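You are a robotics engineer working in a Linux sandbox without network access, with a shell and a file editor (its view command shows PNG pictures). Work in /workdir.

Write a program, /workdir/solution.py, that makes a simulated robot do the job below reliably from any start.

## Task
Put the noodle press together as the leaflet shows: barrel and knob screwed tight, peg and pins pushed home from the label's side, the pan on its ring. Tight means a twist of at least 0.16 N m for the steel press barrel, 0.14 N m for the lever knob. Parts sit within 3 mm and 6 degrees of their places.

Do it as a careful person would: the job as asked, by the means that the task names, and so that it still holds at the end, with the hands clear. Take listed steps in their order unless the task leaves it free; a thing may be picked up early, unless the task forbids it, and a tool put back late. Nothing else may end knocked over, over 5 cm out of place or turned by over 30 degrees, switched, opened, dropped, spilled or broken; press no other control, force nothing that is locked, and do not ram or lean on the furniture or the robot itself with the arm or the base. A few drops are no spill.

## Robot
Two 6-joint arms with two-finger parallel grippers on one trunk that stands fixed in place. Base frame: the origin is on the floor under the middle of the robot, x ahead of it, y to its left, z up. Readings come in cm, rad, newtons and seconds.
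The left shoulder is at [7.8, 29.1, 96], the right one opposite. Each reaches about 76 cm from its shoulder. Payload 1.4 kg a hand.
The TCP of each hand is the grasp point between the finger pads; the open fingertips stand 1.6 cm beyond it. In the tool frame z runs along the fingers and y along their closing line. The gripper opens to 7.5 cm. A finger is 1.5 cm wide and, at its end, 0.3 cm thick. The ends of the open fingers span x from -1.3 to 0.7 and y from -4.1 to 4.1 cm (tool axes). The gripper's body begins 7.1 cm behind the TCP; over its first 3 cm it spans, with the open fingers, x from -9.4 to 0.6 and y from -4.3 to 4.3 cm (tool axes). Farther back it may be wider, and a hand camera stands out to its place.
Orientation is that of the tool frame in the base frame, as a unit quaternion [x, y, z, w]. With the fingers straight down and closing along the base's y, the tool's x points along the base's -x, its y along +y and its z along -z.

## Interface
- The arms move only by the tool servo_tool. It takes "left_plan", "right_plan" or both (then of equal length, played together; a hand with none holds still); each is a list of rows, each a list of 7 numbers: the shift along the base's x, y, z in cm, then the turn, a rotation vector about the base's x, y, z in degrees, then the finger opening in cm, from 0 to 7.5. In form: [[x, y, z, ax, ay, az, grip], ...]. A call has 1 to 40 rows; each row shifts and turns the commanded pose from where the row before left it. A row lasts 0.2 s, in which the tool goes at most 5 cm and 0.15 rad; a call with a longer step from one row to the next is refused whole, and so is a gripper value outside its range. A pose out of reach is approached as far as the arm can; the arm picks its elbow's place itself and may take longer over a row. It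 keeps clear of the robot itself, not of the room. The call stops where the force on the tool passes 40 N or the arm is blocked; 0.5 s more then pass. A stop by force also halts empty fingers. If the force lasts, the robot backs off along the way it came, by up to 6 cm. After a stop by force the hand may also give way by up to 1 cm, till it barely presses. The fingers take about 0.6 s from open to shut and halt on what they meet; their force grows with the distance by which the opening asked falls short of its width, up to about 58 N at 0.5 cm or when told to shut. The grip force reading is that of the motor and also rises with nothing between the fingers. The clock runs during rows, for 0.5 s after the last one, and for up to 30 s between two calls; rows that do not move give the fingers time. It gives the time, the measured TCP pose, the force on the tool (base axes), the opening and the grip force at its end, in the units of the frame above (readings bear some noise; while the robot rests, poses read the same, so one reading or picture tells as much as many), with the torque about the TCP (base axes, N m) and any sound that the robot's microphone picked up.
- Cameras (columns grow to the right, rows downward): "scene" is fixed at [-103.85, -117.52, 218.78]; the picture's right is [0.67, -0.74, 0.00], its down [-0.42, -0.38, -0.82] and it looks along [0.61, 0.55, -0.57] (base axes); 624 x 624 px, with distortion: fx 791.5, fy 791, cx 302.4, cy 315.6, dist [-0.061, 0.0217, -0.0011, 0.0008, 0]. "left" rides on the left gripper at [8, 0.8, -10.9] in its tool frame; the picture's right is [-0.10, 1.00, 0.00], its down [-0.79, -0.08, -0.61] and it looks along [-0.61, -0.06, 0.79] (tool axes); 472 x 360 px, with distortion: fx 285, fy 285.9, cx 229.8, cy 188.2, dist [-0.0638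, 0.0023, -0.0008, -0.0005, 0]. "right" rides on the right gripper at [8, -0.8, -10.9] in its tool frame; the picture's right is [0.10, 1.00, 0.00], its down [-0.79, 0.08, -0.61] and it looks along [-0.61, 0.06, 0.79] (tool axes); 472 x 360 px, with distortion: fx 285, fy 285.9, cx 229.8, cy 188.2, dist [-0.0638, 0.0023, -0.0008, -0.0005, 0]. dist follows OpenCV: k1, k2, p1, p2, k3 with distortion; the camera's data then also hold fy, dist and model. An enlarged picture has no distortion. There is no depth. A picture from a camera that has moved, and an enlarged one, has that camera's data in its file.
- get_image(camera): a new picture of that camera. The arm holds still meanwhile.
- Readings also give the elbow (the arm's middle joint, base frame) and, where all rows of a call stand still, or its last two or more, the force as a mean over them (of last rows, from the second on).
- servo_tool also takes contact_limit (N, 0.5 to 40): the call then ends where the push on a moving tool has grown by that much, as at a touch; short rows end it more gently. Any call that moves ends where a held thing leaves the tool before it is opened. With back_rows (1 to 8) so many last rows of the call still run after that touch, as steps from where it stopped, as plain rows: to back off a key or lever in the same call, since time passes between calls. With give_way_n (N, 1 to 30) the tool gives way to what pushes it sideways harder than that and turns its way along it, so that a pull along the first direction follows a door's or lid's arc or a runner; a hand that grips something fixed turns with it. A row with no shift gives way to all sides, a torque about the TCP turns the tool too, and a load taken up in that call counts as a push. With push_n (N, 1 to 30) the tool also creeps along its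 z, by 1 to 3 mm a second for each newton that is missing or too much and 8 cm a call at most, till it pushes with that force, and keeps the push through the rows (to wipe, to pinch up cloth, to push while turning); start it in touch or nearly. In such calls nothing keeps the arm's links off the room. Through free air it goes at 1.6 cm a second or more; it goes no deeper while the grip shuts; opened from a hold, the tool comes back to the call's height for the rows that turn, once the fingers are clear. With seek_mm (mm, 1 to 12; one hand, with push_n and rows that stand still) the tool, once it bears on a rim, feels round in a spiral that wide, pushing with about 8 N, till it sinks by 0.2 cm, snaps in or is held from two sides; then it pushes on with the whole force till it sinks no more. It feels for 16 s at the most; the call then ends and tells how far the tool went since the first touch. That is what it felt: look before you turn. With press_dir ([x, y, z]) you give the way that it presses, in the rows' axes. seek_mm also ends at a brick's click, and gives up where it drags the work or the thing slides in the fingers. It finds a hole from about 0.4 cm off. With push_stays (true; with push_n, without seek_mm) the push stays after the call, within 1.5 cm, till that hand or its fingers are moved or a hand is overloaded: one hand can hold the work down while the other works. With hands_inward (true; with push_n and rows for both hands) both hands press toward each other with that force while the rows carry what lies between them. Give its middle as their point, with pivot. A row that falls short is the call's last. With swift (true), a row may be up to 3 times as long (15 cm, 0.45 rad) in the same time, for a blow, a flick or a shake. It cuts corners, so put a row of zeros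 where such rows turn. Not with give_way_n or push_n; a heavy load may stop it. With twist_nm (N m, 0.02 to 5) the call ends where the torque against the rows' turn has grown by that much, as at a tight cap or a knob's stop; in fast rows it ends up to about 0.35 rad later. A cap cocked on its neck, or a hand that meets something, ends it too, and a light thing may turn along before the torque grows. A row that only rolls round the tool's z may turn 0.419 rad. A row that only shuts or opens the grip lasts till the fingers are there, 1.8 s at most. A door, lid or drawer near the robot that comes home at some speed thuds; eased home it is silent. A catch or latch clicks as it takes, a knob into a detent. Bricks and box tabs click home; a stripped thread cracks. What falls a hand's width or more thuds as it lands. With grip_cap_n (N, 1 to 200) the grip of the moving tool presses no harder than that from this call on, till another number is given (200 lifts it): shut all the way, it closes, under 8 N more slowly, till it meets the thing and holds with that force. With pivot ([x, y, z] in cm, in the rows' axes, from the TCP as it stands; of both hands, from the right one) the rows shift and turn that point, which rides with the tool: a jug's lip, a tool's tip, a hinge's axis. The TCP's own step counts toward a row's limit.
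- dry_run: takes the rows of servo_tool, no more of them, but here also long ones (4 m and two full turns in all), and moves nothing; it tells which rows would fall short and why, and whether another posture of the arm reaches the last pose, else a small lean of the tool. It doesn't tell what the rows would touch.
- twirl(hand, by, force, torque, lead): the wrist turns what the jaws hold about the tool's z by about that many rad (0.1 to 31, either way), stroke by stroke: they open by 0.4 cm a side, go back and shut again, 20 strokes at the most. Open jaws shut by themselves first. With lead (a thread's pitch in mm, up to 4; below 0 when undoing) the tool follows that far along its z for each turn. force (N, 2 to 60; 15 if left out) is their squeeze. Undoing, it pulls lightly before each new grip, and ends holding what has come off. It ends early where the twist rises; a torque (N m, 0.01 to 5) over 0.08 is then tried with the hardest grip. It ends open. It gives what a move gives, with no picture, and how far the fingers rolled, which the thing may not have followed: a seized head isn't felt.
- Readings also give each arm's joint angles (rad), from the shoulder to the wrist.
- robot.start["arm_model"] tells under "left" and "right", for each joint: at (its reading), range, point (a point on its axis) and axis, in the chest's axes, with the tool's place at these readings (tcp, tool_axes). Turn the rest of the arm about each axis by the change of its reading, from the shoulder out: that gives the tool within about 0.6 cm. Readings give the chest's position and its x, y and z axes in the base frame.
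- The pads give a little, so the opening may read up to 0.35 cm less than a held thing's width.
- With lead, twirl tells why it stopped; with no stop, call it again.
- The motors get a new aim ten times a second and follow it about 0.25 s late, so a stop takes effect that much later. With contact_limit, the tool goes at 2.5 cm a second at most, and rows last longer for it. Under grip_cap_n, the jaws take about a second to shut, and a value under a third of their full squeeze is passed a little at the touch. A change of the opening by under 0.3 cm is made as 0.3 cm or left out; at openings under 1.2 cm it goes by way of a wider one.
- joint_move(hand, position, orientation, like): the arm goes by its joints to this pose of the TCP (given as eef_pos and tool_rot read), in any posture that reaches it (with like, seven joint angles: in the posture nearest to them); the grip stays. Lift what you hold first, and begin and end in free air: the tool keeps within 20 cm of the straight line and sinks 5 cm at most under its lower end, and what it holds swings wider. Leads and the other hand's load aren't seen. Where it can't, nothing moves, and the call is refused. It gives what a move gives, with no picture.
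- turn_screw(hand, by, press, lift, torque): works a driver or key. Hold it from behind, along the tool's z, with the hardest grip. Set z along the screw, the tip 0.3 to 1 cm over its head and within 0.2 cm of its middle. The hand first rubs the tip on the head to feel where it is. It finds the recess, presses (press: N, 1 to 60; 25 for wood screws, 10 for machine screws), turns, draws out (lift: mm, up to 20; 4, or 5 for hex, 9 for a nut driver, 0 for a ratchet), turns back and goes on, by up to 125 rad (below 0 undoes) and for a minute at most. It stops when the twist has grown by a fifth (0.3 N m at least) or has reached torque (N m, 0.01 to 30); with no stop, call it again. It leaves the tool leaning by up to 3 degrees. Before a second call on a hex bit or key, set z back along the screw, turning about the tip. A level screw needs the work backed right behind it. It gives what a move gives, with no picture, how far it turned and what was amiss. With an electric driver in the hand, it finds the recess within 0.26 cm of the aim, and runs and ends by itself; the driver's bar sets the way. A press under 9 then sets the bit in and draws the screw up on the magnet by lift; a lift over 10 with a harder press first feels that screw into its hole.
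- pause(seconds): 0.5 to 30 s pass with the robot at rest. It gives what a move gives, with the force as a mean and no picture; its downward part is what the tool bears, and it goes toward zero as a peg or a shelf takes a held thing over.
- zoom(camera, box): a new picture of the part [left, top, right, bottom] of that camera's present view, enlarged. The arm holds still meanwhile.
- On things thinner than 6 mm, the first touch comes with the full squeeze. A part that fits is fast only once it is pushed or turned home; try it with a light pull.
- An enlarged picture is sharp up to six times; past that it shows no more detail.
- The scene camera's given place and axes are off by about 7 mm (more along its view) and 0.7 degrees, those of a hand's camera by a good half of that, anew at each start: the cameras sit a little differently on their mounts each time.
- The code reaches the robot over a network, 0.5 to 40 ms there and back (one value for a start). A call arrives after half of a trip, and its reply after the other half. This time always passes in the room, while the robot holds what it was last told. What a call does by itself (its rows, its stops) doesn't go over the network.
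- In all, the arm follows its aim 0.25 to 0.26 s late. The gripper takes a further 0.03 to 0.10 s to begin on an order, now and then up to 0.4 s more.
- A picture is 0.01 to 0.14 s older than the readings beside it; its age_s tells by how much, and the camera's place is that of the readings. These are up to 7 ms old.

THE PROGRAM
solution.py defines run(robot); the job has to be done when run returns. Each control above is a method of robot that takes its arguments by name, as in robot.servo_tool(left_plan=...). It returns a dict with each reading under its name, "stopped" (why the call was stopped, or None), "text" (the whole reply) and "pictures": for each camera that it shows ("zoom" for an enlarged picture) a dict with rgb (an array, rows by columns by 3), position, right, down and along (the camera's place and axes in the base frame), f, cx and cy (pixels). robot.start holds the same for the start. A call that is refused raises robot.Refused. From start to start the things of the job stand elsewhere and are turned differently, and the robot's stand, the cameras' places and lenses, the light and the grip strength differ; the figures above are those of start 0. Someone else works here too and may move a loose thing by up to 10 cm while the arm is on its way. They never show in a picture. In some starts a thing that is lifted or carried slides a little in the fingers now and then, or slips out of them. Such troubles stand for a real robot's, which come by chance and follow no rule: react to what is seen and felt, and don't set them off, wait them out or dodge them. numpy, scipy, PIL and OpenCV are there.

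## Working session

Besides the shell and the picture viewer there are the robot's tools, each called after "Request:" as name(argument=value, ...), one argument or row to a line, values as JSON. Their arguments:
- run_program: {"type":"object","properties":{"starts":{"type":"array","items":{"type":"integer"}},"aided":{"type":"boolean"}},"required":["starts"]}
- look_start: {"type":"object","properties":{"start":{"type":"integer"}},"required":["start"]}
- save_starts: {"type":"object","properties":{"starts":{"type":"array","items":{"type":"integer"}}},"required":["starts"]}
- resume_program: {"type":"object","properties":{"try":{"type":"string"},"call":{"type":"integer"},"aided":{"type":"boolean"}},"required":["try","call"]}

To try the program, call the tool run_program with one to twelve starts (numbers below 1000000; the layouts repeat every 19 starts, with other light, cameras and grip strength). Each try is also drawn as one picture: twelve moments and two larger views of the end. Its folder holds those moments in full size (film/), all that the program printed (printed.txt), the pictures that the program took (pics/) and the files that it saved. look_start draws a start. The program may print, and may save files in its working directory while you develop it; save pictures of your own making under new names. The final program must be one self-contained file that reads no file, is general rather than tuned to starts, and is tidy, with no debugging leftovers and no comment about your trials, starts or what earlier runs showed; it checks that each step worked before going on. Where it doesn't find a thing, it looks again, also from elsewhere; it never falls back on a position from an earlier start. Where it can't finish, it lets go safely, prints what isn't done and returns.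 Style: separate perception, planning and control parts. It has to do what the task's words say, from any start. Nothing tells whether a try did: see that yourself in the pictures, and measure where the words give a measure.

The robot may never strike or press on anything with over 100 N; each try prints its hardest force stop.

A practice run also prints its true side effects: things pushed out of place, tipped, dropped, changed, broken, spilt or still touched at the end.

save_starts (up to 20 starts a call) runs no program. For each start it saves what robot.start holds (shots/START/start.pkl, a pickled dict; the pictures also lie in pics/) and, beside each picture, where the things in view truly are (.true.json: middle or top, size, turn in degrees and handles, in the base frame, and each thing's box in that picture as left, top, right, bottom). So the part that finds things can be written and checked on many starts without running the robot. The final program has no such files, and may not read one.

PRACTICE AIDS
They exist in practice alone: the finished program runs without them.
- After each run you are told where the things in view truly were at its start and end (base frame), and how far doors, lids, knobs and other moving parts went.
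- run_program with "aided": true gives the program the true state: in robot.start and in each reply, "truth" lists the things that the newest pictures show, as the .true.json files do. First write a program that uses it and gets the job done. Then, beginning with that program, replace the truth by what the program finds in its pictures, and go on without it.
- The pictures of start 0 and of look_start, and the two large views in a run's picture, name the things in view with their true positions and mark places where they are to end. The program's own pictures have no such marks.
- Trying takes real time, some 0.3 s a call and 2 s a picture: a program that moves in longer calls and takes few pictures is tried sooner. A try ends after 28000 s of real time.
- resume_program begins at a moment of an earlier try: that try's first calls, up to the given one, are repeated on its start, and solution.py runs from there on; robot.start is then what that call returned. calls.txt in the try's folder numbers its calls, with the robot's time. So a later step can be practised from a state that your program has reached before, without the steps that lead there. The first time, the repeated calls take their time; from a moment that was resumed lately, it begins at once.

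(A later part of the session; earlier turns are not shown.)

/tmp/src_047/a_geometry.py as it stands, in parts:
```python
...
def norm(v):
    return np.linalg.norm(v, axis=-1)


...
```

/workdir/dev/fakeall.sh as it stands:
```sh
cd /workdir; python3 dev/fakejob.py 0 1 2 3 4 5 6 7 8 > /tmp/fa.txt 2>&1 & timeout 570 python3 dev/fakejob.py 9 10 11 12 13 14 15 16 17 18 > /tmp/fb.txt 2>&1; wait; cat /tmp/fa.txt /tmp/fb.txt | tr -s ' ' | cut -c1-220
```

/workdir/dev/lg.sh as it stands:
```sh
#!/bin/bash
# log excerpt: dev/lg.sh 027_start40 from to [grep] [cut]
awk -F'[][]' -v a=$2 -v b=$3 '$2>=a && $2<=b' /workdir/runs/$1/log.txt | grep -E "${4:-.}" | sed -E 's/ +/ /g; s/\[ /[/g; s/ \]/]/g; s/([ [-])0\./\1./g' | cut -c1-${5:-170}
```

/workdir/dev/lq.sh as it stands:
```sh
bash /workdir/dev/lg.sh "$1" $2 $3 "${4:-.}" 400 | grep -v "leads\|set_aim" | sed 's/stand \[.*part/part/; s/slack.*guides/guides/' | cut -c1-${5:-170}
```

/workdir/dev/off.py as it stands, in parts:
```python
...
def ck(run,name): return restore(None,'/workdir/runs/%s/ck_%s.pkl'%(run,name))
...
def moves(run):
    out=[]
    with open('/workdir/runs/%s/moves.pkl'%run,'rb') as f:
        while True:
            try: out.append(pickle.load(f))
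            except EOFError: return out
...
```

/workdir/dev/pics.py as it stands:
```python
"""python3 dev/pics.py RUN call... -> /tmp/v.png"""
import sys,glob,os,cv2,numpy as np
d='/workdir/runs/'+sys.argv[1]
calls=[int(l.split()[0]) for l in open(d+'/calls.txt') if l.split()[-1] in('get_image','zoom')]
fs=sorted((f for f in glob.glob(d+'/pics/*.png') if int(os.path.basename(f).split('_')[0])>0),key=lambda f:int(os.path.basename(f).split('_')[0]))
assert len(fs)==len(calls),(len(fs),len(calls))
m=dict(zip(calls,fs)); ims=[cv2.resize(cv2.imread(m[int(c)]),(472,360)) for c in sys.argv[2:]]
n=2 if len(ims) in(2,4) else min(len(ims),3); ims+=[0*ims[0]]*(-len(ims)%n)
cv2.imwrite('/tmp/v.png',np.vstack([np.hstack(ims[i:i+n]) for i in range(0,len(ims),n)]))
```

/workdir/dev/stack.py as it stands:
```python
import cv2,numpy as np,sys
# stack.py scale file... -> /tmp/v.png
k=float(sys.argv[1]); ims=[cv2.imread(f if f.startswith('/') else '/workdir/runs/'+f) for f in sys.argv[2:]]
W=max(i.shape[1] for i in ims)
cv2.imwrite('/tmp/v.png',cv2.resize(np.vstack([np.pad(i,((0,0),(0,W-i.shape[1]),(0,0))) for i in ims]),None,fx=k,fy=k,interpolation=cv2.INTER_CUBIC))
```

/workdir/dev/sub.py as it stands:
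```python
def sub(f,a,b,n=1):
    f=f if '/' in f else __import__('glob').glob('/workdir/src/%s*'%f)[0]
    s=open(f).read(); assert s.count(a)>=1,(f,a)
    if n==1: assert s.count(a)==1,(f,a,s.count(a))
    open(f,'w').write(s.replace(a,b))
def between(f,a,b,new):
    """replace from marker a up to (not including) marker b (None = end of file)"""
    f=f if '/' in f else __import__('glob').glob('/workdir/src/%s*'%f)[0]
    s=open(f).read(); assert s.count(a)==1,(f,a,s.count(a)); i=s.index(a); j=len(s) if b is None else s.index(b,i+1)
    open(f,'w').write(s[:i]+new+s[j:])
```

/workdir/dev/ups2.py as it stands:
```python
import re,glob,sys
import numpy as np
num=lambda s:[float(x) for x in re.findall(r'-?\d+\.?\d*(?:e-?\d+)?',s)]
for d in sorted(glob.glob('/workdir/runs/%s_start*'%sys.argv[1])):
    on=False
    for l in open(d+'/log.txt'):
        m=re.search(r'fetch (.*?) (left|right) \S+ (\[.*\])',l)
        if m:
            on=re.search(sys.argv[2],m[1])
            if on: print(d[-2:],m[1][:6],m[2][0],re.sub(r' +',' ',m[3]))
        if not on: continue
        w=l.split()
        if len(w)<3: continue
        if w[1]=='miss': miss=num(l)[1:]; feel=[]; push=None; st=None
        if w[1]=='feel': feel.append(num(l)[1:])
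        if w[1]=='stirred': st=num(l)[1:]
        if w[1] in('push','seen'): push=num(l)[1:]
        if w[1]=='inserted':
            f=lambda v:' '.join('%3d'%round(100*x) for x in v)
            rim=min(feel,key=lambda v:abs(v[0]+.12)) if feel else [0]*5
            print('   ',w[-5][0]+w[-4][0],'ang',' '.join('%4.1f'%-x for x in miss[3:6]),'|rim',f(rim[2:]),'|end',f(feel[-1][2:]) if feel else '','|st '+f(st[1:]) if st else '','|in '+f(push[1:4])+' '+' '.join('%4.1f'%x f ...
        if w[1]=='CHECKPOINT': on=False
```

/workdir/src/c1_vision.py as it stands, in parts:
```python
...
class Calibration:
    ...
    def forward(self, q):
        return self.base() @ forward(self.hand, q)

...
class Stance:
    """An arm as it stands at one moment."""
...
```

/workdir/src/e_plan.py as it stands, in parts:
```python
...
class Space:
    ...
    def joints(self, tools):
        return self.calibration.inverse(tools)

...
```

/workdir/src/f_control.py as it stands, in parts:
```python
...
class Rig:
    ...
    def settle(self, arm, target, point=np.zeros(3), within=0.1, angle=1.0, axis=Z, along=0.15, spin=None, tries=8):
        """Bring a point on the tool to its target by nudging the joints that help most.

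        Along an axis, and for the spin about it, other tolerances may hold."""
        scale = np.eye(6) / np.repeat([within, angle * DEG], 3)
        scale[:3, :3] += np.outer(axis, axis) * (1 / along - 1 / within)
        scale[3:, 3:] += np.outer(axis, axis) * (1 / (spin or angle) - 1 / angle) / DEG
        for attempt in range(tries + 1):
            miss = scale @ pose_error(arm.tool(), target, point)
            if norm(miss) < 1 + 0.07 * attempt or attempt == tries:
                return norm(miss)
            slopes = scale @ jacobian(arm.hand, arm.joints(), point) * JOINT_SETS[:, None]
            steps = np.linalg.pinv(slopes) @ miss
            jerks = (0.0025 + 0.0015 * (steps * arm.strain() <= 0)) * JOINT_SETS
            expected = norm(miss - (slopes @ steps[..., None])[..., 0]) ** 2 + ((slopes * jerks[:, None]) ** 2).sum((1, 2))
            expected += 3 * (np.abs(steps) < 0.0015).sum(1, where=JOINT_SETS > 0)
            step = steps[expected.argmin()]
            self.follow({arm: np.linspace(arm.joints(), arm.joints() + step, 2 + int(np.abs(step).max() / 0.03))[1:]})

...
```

```bash
cd /workdir && bash dev/lq.sh 047_start107 385 425 | cut -c1-170 | grep -vE "leads|measure|set_aim|paint"; echo; bash dev/lq.sh 047_start114 145 170 | cut -c1-170| grep -vE "leads|measure|set_aim|paint"; echo;  bash dev/lq.sh 047_start111 660 770 | cut -c1-170| grep -E "refind|grip|relay|fetch|TROUBLE|found"; echo; bash dev/lq.sh 047_start107 725 800 | cut -c1-170| grep -vE "leads|measure|set_aim"
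```

```text
[385] miss [.01 -.03 .] [-.4 -.37 .07] line [.24 -.07 -.97] 1 .67
[386] feel -.47 .16 [-.13 .13 3.47]
[387] feel .08 -.0 [-.05 .08 2.92]
[388] feel .08 .2 [-.04 .1 2.92]
[389] feel .09 .39 [-.04 .08 2.91]
[390] stirred .5 [-.03 -.06 2.5]
[391] push .0 at [-.06 -.06 1.42] [-.06 .06 .01] F [-8.41 1.55 .9]
[392] push .0 at [-.12 -.05 .61] [.17 .29 -.04] F [-6.44 1.64 1.4]
[393] push 1.2 at [-.07 -.02 .02] [.11 .11 .15] F [-2.75 -.46 5.4]
[394] push 5.2 at [-.04 -.11 -.1] [-.08 -.01 .2] F [-.57 -.66 7.6]
[395] push 5.2 at [-.03 . -.04] [.13 . .15] F [-.91 -1.82 8.79]
[395] inserted first upright True True short by -.04
[402] inspect first upright .64 [-.03 .01 -.03] [-.17 .07 .15]
[402] CHECKPOINT first upright real 875 s
[402] fetch second upright left 2.06 [. -.77 -.64] eye 133
[406] refind upright .72 250 [.43 -.43 -.03 -.14]
[412] grip upright left 3.94 [-.52 .18 -.86 .02 .02 -.01]
[412] TROUBLE out of the left arm's reach
[413] line up second upright .68
[420] hold upright .74 .4 [.13 -. -.28 .01 . .] down [.8 . .6]

[146] drag lag [-.01 .21 . -. . .02] 1.78 .84 [-.04 .02 .1 -. . -.01]
[148] drag lag [-.05 -.03 .04 -. . .01] 1.78 .84 [-.05 .02 .03 -. -. -.]
[152] refind stand .84 299 [-.1 -.06 .06 -.01]
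[152] CHECKPOINT stand real 391 s
[152] fetch die left 3.18 [.32 .56 -.77] eye 38
[155] refind die .73 203 [.97 .85 .17 .01]
[159] grip die left 4.76 [.22 .05 -.11 .01 -.02 -.]
[159] TROUBLE out of the left arm's reach
[160] line up die .75
[167] hold die .6 .34 [-.07 -.01 -.26 .02 .01 -.] down [.63 -. .77]

[668] refind pin .49 116 [.13 -.19 -.06 .03]
[668] refind pin .5 114 [.06 -.27 -.05 -.01]
[668] refind pin .49 112 [.13 -.2 -.06 .03]
[668] fetch fork pin left 2.77 [. .64 -.77] eye 79
[670] refind pin .53 98 [. -.08 -.03 -.04]
[670] refind pin .54 98 [. -.08 -.03 -.04]
[670] refind pin .54 98 [. -.08 -.03 -.04]
[676] grip pin left .0 [-.65 -.44 -.74 . .01 .01]
[678] TROUBLE missed the pin
[706] found [('barrel', array([37.51, 20.76, -2.67]), np.float64(1.0)), ('pin', array([49.89, 37.28, 1.19]), np.float64(1.0))]
[706] relay pin left [43.76 54.43 -2.43] 7.63 .35
[709] refind pin .7 104 [.06 -.03 -.07 -.]
[715] grip pin left .0 [-.34 .27 .43 .02 -.01 -.02]
[717] TROUBLE missed the pin
[745] found [('pin', array([48.38, 29.16, -2.67]), np.float64(1.0)), ('barrel', array([37.51, 20.76, -2.67]), np.float64(1.0))]

[728] inspect pivot pin .8 [-.02 .12 -.01] [.82 -. -1.08]
[728] CHECKPOINT pivot pin real 1421 s
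[728] relay pin right [42.62 3.32 -.48] 5.22 .0
[730] refind pin .66 74 [.2 .08 -.05 -.]
[730] paint pin .64 1335 .66
[733] grip pin right 1.47 [-.08 -.01 .12 . . .]
[736] SLID pin .77 .85 [-.41 .06 .39 -. .07 -.] down [.11 . .99]
[743] refind pin .67 73 [-.48 -.01 -.06 -.05]
[743] paint pin .68 1256 .67
[743] fetch fork pin left 3.21 [. .34 -.94] eye 99
[749] refind pin .59 102 [-.03 -.08 -.03 .]
[749] refind pin .6 102 [-.02 -.08 -.03 .]
[749] refind pin .51 102 [.32 -.27 -.01 .03]
[749] paint pin .66 2135 .59
[752] grip pin left 1.47 [-.02 -.11 .07 -.01 . .]
[754] search ['pin'] 3
[783] found [('lever', array([37.57, 21.82, -2.77]), np.float64(1.0)), ('pin', array([41.89, 3.34, -.53]), np.float64(1.0))]
[783] relay pin left [47.72 4.95 2.44] 5.99 .0
[785] refind pin .58 109 [-.34 -.22 .04 -.02]
[785] refind pin .58 109 [-.34 -.23 .03 -.02]
[785] refind pin .58 109 [-.34 -.23 .03 -.02]
[785] paint pin .74 2312 .58
[785] TROUBLE the stand is not where it was
[786] search ['stand'] 3
```

```bash
cd /workdir && bash dev/lq.sh 047_start111 645 860 | cut -c1-170| grep -E "refind|grip|relay|fetch|TROUBLE|found|search|CHECK|inserted|hold"; ls runs/047_start111 | grep -E "fit_0(66|67|70|71|77)"; python3 dev/pics.py 047_start111 668 670 709
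```

```text
[651] CHECKPOINT pivot pin real 1376 s
[651] relay pin left [48.47 50.09 -2.57] 5.07 .0
[654] refind pin .61 102 [.03 -.37 -.12 -.01]
[657] grip pin left 1.47 [.02 -.07 -.04 -. -.01 -.]
[662] hold pin .65 .17 [-.01 . . -. -.03 -.01] down [.56 .01 .83]
[668] refind pin .49 116 [.13 -.19 -.06 .03]
[668] refind pin .5 114 [.06 -.27 -.05 -.01]
[668] refind pin .49 112 [.13 -.2 -.06 .03]
[668] fetch fork pin left 2.77 [. .64 -.77] eye 79
[670] refind pin .53 98 [. -.08 -.03 -.04]
[670] refind pin .54 98 [. -.08 -.03 -.04]
[670] refind pin .54 98 [. -.08 -.03 -.04]
[676] grip pin left .0 [-.65 -.44 -.74 . .01 .01]
[678] TROUBLE missed the pin
[679] search ['pin'] 3
[706] found [('barrel', array([37.51, 20.76, -2.67]), np.float64(1.0)), ('pin', array([49.89, 37.28, 1.19]), np.float64(1.0))]
[706] relay pin left [43.76 54.43 -2.43] 7.63 .35
[709] refind pin .7 104 [.06 -.03 -.07 -.]
[715] grip pin left .0 [-.34 .27 .43 .02 -.01 -.02]
[717] TROUBLE missed the pin
[718] search ['pin'] 3
[745] found [('pin', array([48.38, 29.16, -2.67]), np.float64(1.0)), ('barrel', array([37.51, 20.76, -2.67]), np.float64(1.0))]
[745] search ['pin'] 4
[775] found [('barrel', array([37.51, 20.76, -2.67]), np.float64(1.0)), ('pin', array([48.47, 37.59, 1.39]), np.float64(1.0))]
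[775] relay pin left [46.91 56.05 -2.53] 6.67 .35
[778] refind pin .57 110 [.18 -.08 -.07 .02]
[778] refind pin .57 110 [.19 -.08 -.07 .03]
[778] refind pin .57 110 [.19 -.08 -.07 .03]
[781] grip pin left 1.47 [.06 -.07 -.04 -. -. -.]
[784] hold pin .62 .44 [-.11 .01 .12 -.01 -.05 -.02] down [.4 .17 .9]
[790] refind pin .53 103 [.31 -.17 -.06 -.04]
[790] refind pin .53 103 [.31 -.18 -.06 -.04]
[790] refind pin .53 103 [.31 -.18 -.06 -.04]
[790] fetch fork pin left 3.39 [. .5 -.87] eye 89
[792] refind pin .51 101 [-.2 -.09 -.02 -.01]
[792] refind pin .51 101 [-.16 -.06 -.03 .]
[792] refind pin .5 102 [.04 .08 . .09]
[797] grip pin left 1.47 [.08 .05 .05 .01 . -.]
[806] hold pin .77 .07 [.06 . -.02 -. -. .01] down [-.5 .02 .86]
[822] inserted fork pin False False short by 5.01
[829] hold pin .73 .43 [.23 .01 -.36 -. -. -.] down [-.5 . .87]
[847] inserted fork pin False False short by 5.01
[854] hold pin .74 .16 [.07 .02 -.1 -. .01 -.] down [-.49 .02 .87]
fit_0668_pin.jpg
fit_0670_pin.jpg
fit_0706_pin.jpg
fit_0709_pin.jpg
fit_0775_pin.jpg
fit_0778_pin.jpg
```

View /tmp/v.png

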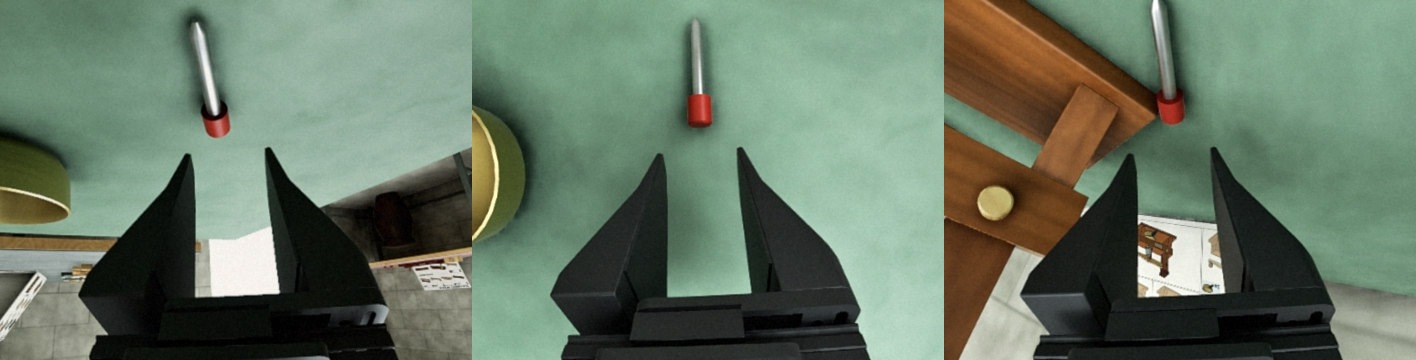

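```bash
cd /workdir && cat > /tmp/t6.py <<'E'
exec(open('/workdir/dev/off.py').read())
import sys
run=sys.argv[1]; job=ck(run,sys.argv[2])
for m in moves(run):
    if int(sys.argv[3])<=m['call']<=int(sys.argv[4]):
        a=job.arms[m['hand']]; st=Stance(a.calibration,m['read'],np.zeros(6),m['width']); T=a.calibration.forward(st.joints())
        print(m['call'],m['hand'][0],m['who'][-3:],T[:3,3].round(2),'w',m['width'],'trail',(1e3*(m['aims'][-1]-m['read'])).round(),'q',m['read'].round(2),np.round(m.get('force',0),1))
E
python3 /tmp/t6.py 047_start111 pivot_pin 669 678 | cut -c1-230;python3 /tmp/t6.py 047_start111 pivot_pin 708 717 | cut -c1-230; python3 dev/stack.py 1 047_start111/fit_0709_pin.jpg
```

```text
669 l ['go', 'travel', 'follow'] [45.73 54.32 80.54] w 3.65 trail [ -5.  23.   5.  -7. -16. -11.] q [-0.82  1.08  1.11  1.13  1.    1.26] [-0.3 -0.2  2.1]
671 l ['close_on', 'glide', 'follow'] [47.2  52.91 78.19] w 3.65 trail [ 10.  30. -32.   3. -19.   8.] q [-0.78  1.15  1.09  1.09  0.99  1.27] [-6.2 -5.3  2.5]
672 l ['close_on', 'glide', 'follow'] [47.8  51.17 75.81] w 3.65 trail [  7.  26.  -3.   2. -18.   7.] q [-0.74  1.18  1.13  1.01  0.98  1.3 ] [-2.4 -1.   1.8]
673 l ['close_on', 'settle', 'follow'] [48.28 51.67 76.15] w 3.65 trail [  5.  11. -10.   1. -13. -14.] q [-0.74  1.18  1.1   1.02  0.99  1.3 ] [-3.1 -3.5  1.5]
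674 l ['close_on', 'settle', 'follow'] [47.76 51.16 75.85] w 3.65 trail [  5.  15.   3.   4.  -9. -11.] q [-0.74  1.2   1.09  1.06  0.98  1.29] [-4.  -3.8  1. ]
675 l ['close_on', 'settle', 'follow'] [48.46 51.87 76.59] w 3.65 trail [  5.   9.  12.  -5. -10.  -7.] q [-0.74  1.2   1.05  1.07  0.98  1.29] [-5.9 -5.   2. ]
676 l ['grip', 'close_on', 'set_grip'] [48.52 51.82 76.69] w 0.0 trail [ 5.  9. 13. -7. -5. -8.] q [-0.74  1.2   1.05  1.07  0.98  1.29] [-4.8 -5.   1.9]
677 l ['grip', 'close_on', 'set_grip'] [48.52 51.82 76.7 ] w 3.81 trail [ 5. 10. 13. -7. -5. -9.] q [-0.74  1.2   1.05  1.07  0.98  1.29] [-4.  -3.9  1.9]
678 l ['close_on', 'glide', 'follow'] [45.97 53.91 79.72] w 3.81 trail [ -5. -31. -11.   7.  15.  -7.] q [-0.81  1.15  1.03  1.2   1.    1.22] [ 0.5 -0.9 -2.8]
710 l ['close_on', 'glide', 'follow'] [50.74 38.21 78.16] w 3.81 trail [ 10.  23.   8. -11.  13.  13.] q [-0.32  0.89  1.39  0.74  1.04 -0.63] [0.7 0.3 2.2]
711 l ['close_on', 'glide', 'follow'] [51.26 37.18 76.42] w 3.81 trail [ 16.  27.  -4. -38.  14.  12.] q [-0.29  0.93  1.38  0.7   1.05 -0.59] [-7.5 -0.9  3.2]
712 l ['close_on', 'settle', 'follow'] [51.55 37.01 76.4 ] w 3.81 trail [  9.  35.  -5. -28. -22.   7.] q [-0.29  0.94  1.38  0.68  1.03 -0.59] [-5.4 -0.2  3.9]
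713 l ['close_on', 'settle', 'follow'] [51.76 36.89 76.39] w 3.81 trail [  8.  38.  -3. -25. -13.   6.] q [-0.29  0.94  1.38  0.67  1.02 -0.59] [-4.2 -0.2  4.3]
714 l ['close_on', 'settle', 'follow'] [51.77 36.9  76.36] w 3.81 trail [  9.  40.   3. -23.  25.   4.] q [-0.29  0.94  1.38  0.68  1.02 -0.59] [-6.9 -1.4  4.8]
715 l ['grip', 'close_on', 'set_grip'] [51.84 36.82 75.56] w 0.0 trail [  5.  19.  10. -11.  16. -14.] q [-0.29  0.96  1.37  0.67  1.03 -0.57] [-3.  -0.3  4.6]
716 l ['grip', 'close_on', 'set_grip'] [51.22 35.65 76.25] w 3.74 trail [ -0.  26.   9. -54.  62. -22.] q [-0.28  0.95  1.37  0.71  0.98 -0.56] [-2.5 -0.5  7.3]
717 l ['close_on', 'glide', 'follow'] [49.93 39.53 79.73] w 3.81 trail [ -6. -30.  -5.   5.  14. -10.] q [-0.35  0.86  1.38  0.81  1.05 -0.66] [ 2.3  0.5 -2.3]
```

```bash
cd /workdir && grep -n "CHECKPOINT" runs/047_start105/log.txt | sed -n 6,9p | cut -c1-80; python3 dev/ups2.py 047 peg | cut -c1-200 | head -30
```

```text
198:[381] CHECKPOINT first upright real 915 s
232:[446] CHECKPOINT second upright real 1011 s
395:[698] CHECKPOINT peg real 1410 s
440:[772] CHECKPOINT lever real 1542 s
05 peg l [ 0. 0.17 -0.98]
    FF ang -0.4  0.6 -0.4 |rim -21 -857  -3 |end -17 -846 -10 |st -15 -844 -13 |in  18   0  10 
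    FF ang  0.6 -0.1 -0.2 |rim   6 -853  -3 |end  14 -824  -7 |st   3 -804  10 |in  -3   0   6 
    FF ang -1.0 -0.6  0.7 |rim -14 -851   1 |end -14 -843  -4 |st  -8 -818   1 |in  -5   0   8 
    FF ang -0.2 -0.4  0.1 |rim  -9 -853  12 |end  -4 -837   7 |st  -2 -828   1 |in   1   0   4 
    FF ang  0.7 -1.1  0.4 |rim   5 -848   0 |end   6 -832  -3 |st   7 -832  -6 |in  18   0   0 
    FF ang -0.6 -0.6  0.4 |rim  -5 -848   1 |end  -1 -824  -3 |st  -4 -820 -10 |in -13   0 -13 
    FF ang -0.5 -1.0  0.6 |rim -14 -859  11 |end  -7 -816  -3 |st  -5 -810  -4 |in  -7   0   1 
    TT ang -0.1 -0.5 -0.2 |rim   3 -847  10 |end  20 -818   5 |st   5 -794  10 |in  -8   0   0 
06 peg l [ 0. 0.34 -0.94]
    TT ang -0.4 -0.3  0.8 |rim -18 -853 -13 |end   6 -805 -16 |st  -7 -784  -8 |in -11   0  -8 
07 peg l [ 0. 0.5 -0.87]
    TT ang -0.4  0.7 -0.4 |rim  -7 -849   3 |end   6 -792   0  |in   5   0   3 
08 peg l [ 0. 0.17 -0.98]
    FF ang -1.1  0.4 -0.3 |rim  -5 -847   5 |end  -9 -812   3 |st  -7 -804   3 |in -11   0   1 
    TF ang  0.5 -0.2  0.1 |rim -17 -853  13 |end  -2 -804  11 |st  -7 -788   6 |in -14   0   0 
    TT ang  0.5 -0.2  0.1 |rim -17 -853  13 |end  -2 -804  11 |st  -7 -788   6 |in -14   0   0 
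09 peg l [ 0. 0.34 -0.94]
    TT ang -0.8 -0.5  0.3 |rim   2 -844   1 |end   7 -811   3 |st   2 -799  -2 |in   5   0   9 
10 peg l [ 0. 0.34 -0.94]
    TT ang -0.0  0.0  0.3 |rim -17 -854  -6 |end  -2 -793  -9  |in   2   0  -7 
11 peg l [ 0. 0.34 -0.94]
    TT ang -0.8  0.6 -0.4 |rim  -6 -843   5 |end  -4 -789   3  |in  -4   0   0 
12 peg l [ 0. 0.34 -0.94]
    TT ang -0.5 -0.0  0.3 |rim   1 -844  -7 |end  -1 -806 -27 |st -10 -789 -10 |in  -7   0  -2 
13 peg l [ 0. 0.5 -0.87]
    TT ang -0.3 -0.2  0.2 |rim  -2 -853   2 |end   0 -787  -2  |in   3   0   0 
14 peg l [ 0. 0.5 -0.87]
    TT ang -0.4  0.8  0.2 |rim   0 -853  -6 |end   1 -792 -14  |in   3   0 -15 
15 peg l [ 0. 0.5 -0.87]
```

```bash
cd /workdir && bash dev/lq.sh 047_start105 446 700 | cut -c1-170 | grep -E "seen|stirred|hold|SLID|inserted|fetch|miss" | head -60; ls runs/047_start105 | grep -E "fit_0(4[6-9]|5[0-4])" | tr '\n' ' '; grep -h "fetch peg\|inserted peg" runs/04[167]_*/log.txt | awk '/fetch/{if(n)print e,n; e=$NF;n=0} /inserted/{n++} END{print e,n}' | sort | awk '{a[$1]=a[$1]" "$2} END{for(k in a)print k,a[k]}'; grep -h "fetch .* pin\|inserted .* pin" runs/04[167]_*/log.txt | awk '/fetch/{if(n)print e,n; e=$3 $NF;n=0} /inserted/{n++} END{print e,n}' | sort | awk '{a[$1]=a[$1]" "$2} END{for(k in a)print k,a[k]}'; sed -n '/^class Step/,/^SEQUENCE/p' src/e_plan.py
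```

```text
[446] fetch peg left 3.33 [. .17 -.98] eye 108
[463] hold peg .74 .17 [-.17 -. .06 . .01 .] down [-.16 .49 .86]
[470] miss [.03 -.02 .05] [.4 -.56 .44] line [.44 .9 -.01] 1 .87
[475] stirred -.04 [-.15 -8.44 -.13]
[479] seen -.02 [.18 -. .1]
[479] inserted peg False False short by 8.42
[486] hold peg .75 .26 [.14 .02 -.22 -. -.01 .] down [-.14 .5 .85]
[494] miss [-.05 .02 -.04] [-.61 .05 .23] line [.43 .9 -.01] 1 .97
[500] stirred .36 [.03 -8.04 .1]
[504] seen .19 [-.03 -. .06]
[504] inserted peg False False short by 8.21
[511] hold peg .73 .52 [.25 -. -.45 -. -.01 .] down [-.16 .51 .84]
[518] miss [-.03 .01 -.01] [.97 .57 -.65] line [.44 .9 -.01] 1 .72
[522] stirred .22 [-.08 -8.18 .01]
[526] seen .18 [-.05 -. .08]
[526] inserted peg False False short by 8.22
[533] hold peg .76 .44 [-.1 -.05 .18 . -.02 -.] down [-.14 .5 .86]
[538] miss [-.05 .02 -.05] [.25 .41 -.1] line [.44 .9 -.01] 1 .99
[543] stirred .12 [-.02 -8.28 .01]
[547] seen -.03 [.01 . .04]
[547] inserted peg False False short by 8.43
[554] hold peg .74 .62 [.3 .02 -.54 -. -.01 .] down [-.15 .49 .86]
[567] miss [-.04 .02 .05] [-.66 1.09 -.42] line [.43 .9 -.01] 1 1.1
[572] stirred .08 [.07 -8.32 -.06]
[576] seen -.01 [.18 . -.]
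[576] inserted peg False False short by 8.41
[583] hold peg .74 .66 [-.11 -.05 .24 . -.04 -.] down [-.18 .48 .86]
[594] miss [.01 -. .05] [.55 .64 -.43] line [.43 .9 -.01] 1 .82
[599] stirred .2 [-.04 -8.2 -.1]
[603] seen .1 [-.13 . -.13]
[603] inserted peg False False short by 8.3
[610] hold peg .77 .27 [.16 .01 -.22 -. -. .] down [-.13 .5 .86]
[616] miss [.02 -.01 .] [.54 1.03 -.62] line [.43 .9 -.01] 1 .99
[622] stirred .3 [-.05 -8.1 -.04]
[626] seen .16 [-.07 -. .01]
[626] inserted peg False False short by 8.24
[634] hold peg .76 .29 [.15 .03 -.24 -. -.01 .] down [-.15 .47 .87]
[639] miss [-.04 .02 -.03] [.05 .49 .19] line [.43 .9 -.01] 1 .86
[644] stirred .46 [.05 -7.94 .1]
[648] seen .31 [-.08 -. .]
[690] inserted peg True True short by .13
[698] fetch lever left 2.57 [-.77 . -.64] eye 90
fit_0463_peg.jpg fit_0469_peg.jpg fit_0479_peg.jpg fit_0486_peg.jpg fit_0494_peg.jpg fit_0504_peg.jpg fit_0511_peg.jpg fit_0517_peg.jpg fit_0526_peg.jpg fit_0533_peg.jpg fit_0538_peg.jpg fit_0547_peg.jpg 89  1 1 1 1 1 1 1 1 1 1 1 1 1
99  1 1 1 1 1 1 1 1
108  1 1 1 3 8
118  1 1 2 2 3 3 3 3
fork79  1 1 1 1 1 1 1 1 1 1
fork89  1 1 1 1 2 2 3
fork99  1 1 1 1
fork25  1 1 1 1 1 1 1 1 2 3
fork108  1 1
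pivot79  1 1 1 1 1 1 1 1 1
pivot89  1 1 1 1 1 1 1 2
pivot108  1 1 1 2
pivot99  1 1 1 1 1 1 1 1 1 1 2
pivot118  1 8
class Step:
    """A part's way into the press: it waits at the first pose, hovers, enters, and ends at the last.

    The guides are the parts that it enters; an opener is a stage of the way that comes before.
    It meets the rim with a lean (degrees about x and y), within aim (cm) and spin (degrees) of its line,
    and may be stirred there so many times.
    It keeps a berth (cm) from a stop beside its seat till it is nearly down.
    At the end it is pressed firm (N), then the fingers part by the opening.
    The work may loosen the parts of some earlier steps."""

    def __init__(self, name, kind, seat, entry, guides=(), hover=0.5, aside=(0, 0, 0), tip=(0, 0, 0), opener=None,
                 lean=(0, 0), aim=0.08, spin=2.5, stirs=2, firm=4.0, berth=(0, 0, 0), opening=0.9, tolerance=0.26, loosens=()):
        self.name, self.kind, self.guides, self.tip, self.hover = name, kind, guides, np.array(tip, float), hover
        self.aim, self.spin, self.stirs, self.berth = aim, spin, stirs, np.array(berth, float)
        self.firm, self.opening, self.tolerance, self.loosens = firm, opening, tolerance, loosens
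        self.middle = opener.tip if opener else SHAPES[kind].middle * (0, 0, 1)
        self.seat, self.depth = shift(*seat), norm(entry)
        self.inward = -np.array(entry) / self.depth
        self.narrow = (self.inward == 0) & (self.berth == 0)
        offsets = np.array([entry - 2.2 * self.inward + aside, entry - hover * self.inward, np.divide(entry, 2)]) + berth
        self.way = np.array([moved(self.seat, offset) for offset in (*offsets, 0.0)])
        leaning = shift(0, -0.015 * lean[0], 0) @ turn(X, lean[0] * DEG) @ turn(Y, lean[1] * DEG)
        self.way[:2] = self.way[:2] @ shift(*tip) @ leaning @ shift(*-self.tip)
        self.stages = [opener, self] if opener else [self]
        self.route = np.concatenate([opener.way[:3], self.way[1:]]) if opener else self.way

    def liking(self, grasps):
        """Extra costs of grasps: a screw is held along its axis; a pin nearly in line, yet with its tip in sight."""
        costs = np.where(grasps.costs < 2, 0.0, np.inf)
        if self.kind in SCREWED:
            costs[grasps.poses[:, 2, 2] > -0.999] = np.inf
        if self.kind in DRIVEN:
            end_on = -unit(grasps.poses[:, :3] @ np.r_[EYE, 1])[:, 1]
            in_line = grasps.poses[:, 1, 2]
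            costs += np.where((end_on > 0.93) | (in_line < 0.12), np.inf, 1.5 * (1 - in_line) + np.maximum(end_on, 0))
        return costs


SCREWED, DRIVEN = ("barrel", "knob"), ("peg", "pin")
UPRIGHTS = ["first upright", "second upright"]
STEPS = [
    Step("die", "die", (4, 0, 10.6), (0, 0, 0.8), spin=1.2),
    Step("barrel", "barrel", (4, 0, 12.3), (0, 0, 0.8), hover=1.0),
    Step("plunger", "plunger", (4, 0, 10.9), (0, 0, 6.4), aim=0.06, spin=0.8),
    Step("first upright", "upright", (-9.5, 1.8, 8.4), (0, 0, 3.0), aside=(0, 1.8, -0.7), lean=(-2, 0), aim=0.05, spin=0.5),
    Step("second upright", "upright", (-9.5, -1.8, 8.4), (0, 0, 3.0), aside=(0, -1.8, -0.7), lean=(2, 0), aim=0.05, spin=0.5),
    Step("peg", "peg", (-9.5, -4.0, 9.9), (0, -8.4, 0), tip=(0, 8.4, 0), stirs=1),
    Step("lever", "lever", (3.25, 0, 18.4), (0, 0, 2.6), ["plunger"], tip=(-1.0, 0, 0), lean=(0, -7), berth=(0.45, 0, 0), spin=1.0, stirs=4,
         opener=Step("lever's end", "lever", (3.7, 0, 22.0), (0, 0, 3.4), UPRIGHTS, tip=(-12.4, 0, 0), spin=1.0, stirs=1, firm=0)),
    Step("pivot pin", "pin", (-9.5, -2.6, 19.7), (0, -5.6, 0), ["second upright"], tip=(0, 5.6, 0), stirs=1),
    Step("fork pin", "pin", (4.0, -1.75, 19.7), (0, -5.6, 0), ["plunger"], tip=(0, 5.6, 0), stirs=1, loosens=["pivot pin"]),
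    Step("head block", "head", (-9.5, 0, 23.4), (0, 0, 2.0), UPRIGHTS, spin=0.8),
    Step("knob", "knob", (15.7, 0, 20.0), (0, 0, 1.0), ["lever"], hover=1.0, loosens=["fork pin", "pivot pin"]),
    Step("pan", "pan", (4, 0, 1.6), (0, 0, 0.1), hover=0.7, aside=(0, -11.0, -1.5), firm=0, opening=3.0, tolerance=0.19),
]
STEP_NAMED = {step.name: step for step in STEPS}
SEQUENCE = [STEP_NAMED[name] for step in STEPS for name in (step.name, *step.loosens)]
```

```bash
cd /workdir && cat > /tmp/e13.py <<'E'
exec(open('/workdir/dev/sub.py').read())
sub('e_','(in_line < 0.12)','(in_line < 0.25)')
sub('f_','''        for attempt in range(tries + 1):
''','''        for attempt in range(tries + 4):
''')
sub('f_','''            if norm(miss) < 1 + 0.07 * attempt or attempt == tries:
''','''            if norm(miss) < (1 + 0.07 * attempt if attempt < tries else 3) or attempt == tries + 3:
''')
E
python3 /tmp/e13.py; bash dev/fakeall.sh | head -22
```

```text
0 OK 21s calls 422 sim 868 upri leve peg? die! | | | | upri | peg |0.3/99 | pin |0.3/99 pin |0.5/25 | knob | pan | 
1 OK 23s calls 411 sim 852 leve | | | | upri | peg |0.3/99 | pin |0.6/79 pin |0.6/79 PULL-head PULL-head head | knob | pan | 
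2 OK 28s calls 448 sim 904 die upri leve pan die | barr | | | upri | peg |0.5/89 | pin! |0.6/79 pin |0.6/79 head | knob | | 
3 OK 20s calls 414 sim 850 die upri leve | | | | | peg |0.3/99 | pin |0.6/79 pin |0.6/79 head | knob | pan | 
4 OK 18s calls 405 sim 848 die | barr | | upri! | upri | peg! |0.5/89 | pin |0.5/89 pin |0.6/79 head | knob | | 
5 OK 19s calls 363 sim 796 leve | | | | | |0.5/89 | pin |0.5/89 pin |0.6/79 head | knob | | 
6 OK 21s calls 395 sim 805 die leve pin? | | | | | peg |0.3/99 | |0.3/99 pin |0.5/89 PULL-head PULL-head head | knob | | 
7 OK 18s calls 382 sim 811 leve | | | | upri | peg |0.5/89 | |0.3/99 pin |0.6/79 PULL-head PULL-head | knob | pan | 
8 OK 19s calls 403 sim 829 leve peg | | | | upri | |0.3/99 | pin |0.5/89 pin |0.6/79 head | knob | pan | 
9 OK 23s calls 407 sim 837 knob upri | barr | | | | peg |0.3/99 leve | pin |0.6/79 pin |0.6/79 head | | | 
10 OK 20s calls 412 sim 842 upri leve? barr | | plun | | upri | peg |0.5/89 | |0.3/99 pin |0.3/99 head | knob | | 
11 OK 21s calls 432 sim 885 die leve | barr | | | upri | peg |0.5/89 | pin |0.5/89 pin! |0.6/79 head | knob | pan | 
12 OK 20s calls 381 sim 798 plun leve peg pan | | | | | |0.3/99 | pin |0.3/99 pin |0.6/79 head | | | 
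13 OK 16s calls 363 sim 755 leve! peg | | plun | | | |0.3/99 | pin |0.3/99 pin |0.6/79 | | pan | 
14 OK 19s calls 419 sim 884 upri upri leve? peg | | | | | |0.3/99 leve | |0.3/99 pin |0.6/79 head | knob | pan | 
15 OK 18s calls 373 sim 782 die | | | | | peg |0.3/99 leve | |0.3/99 pin |0.3/99 head | knob | pan | 
16 OK 17s calls 390 sim 820 leve pin | | | | | peg |0.5/89 | |0.6/79 pin |0.5/89 head | knob | pan | 
17 OK 21s calls 409 sim 866 die leve | | | | upri | peg |0.5/89 | pin |0.5/89 pin |0.6/79 head | knob | pan | 
18 OK 18s calls 389 sim 801 leve | | | | | peg |0.3/99 | pin |0.3/99 pin |0.3/99 PULL-head PULL-head head | | | 
```

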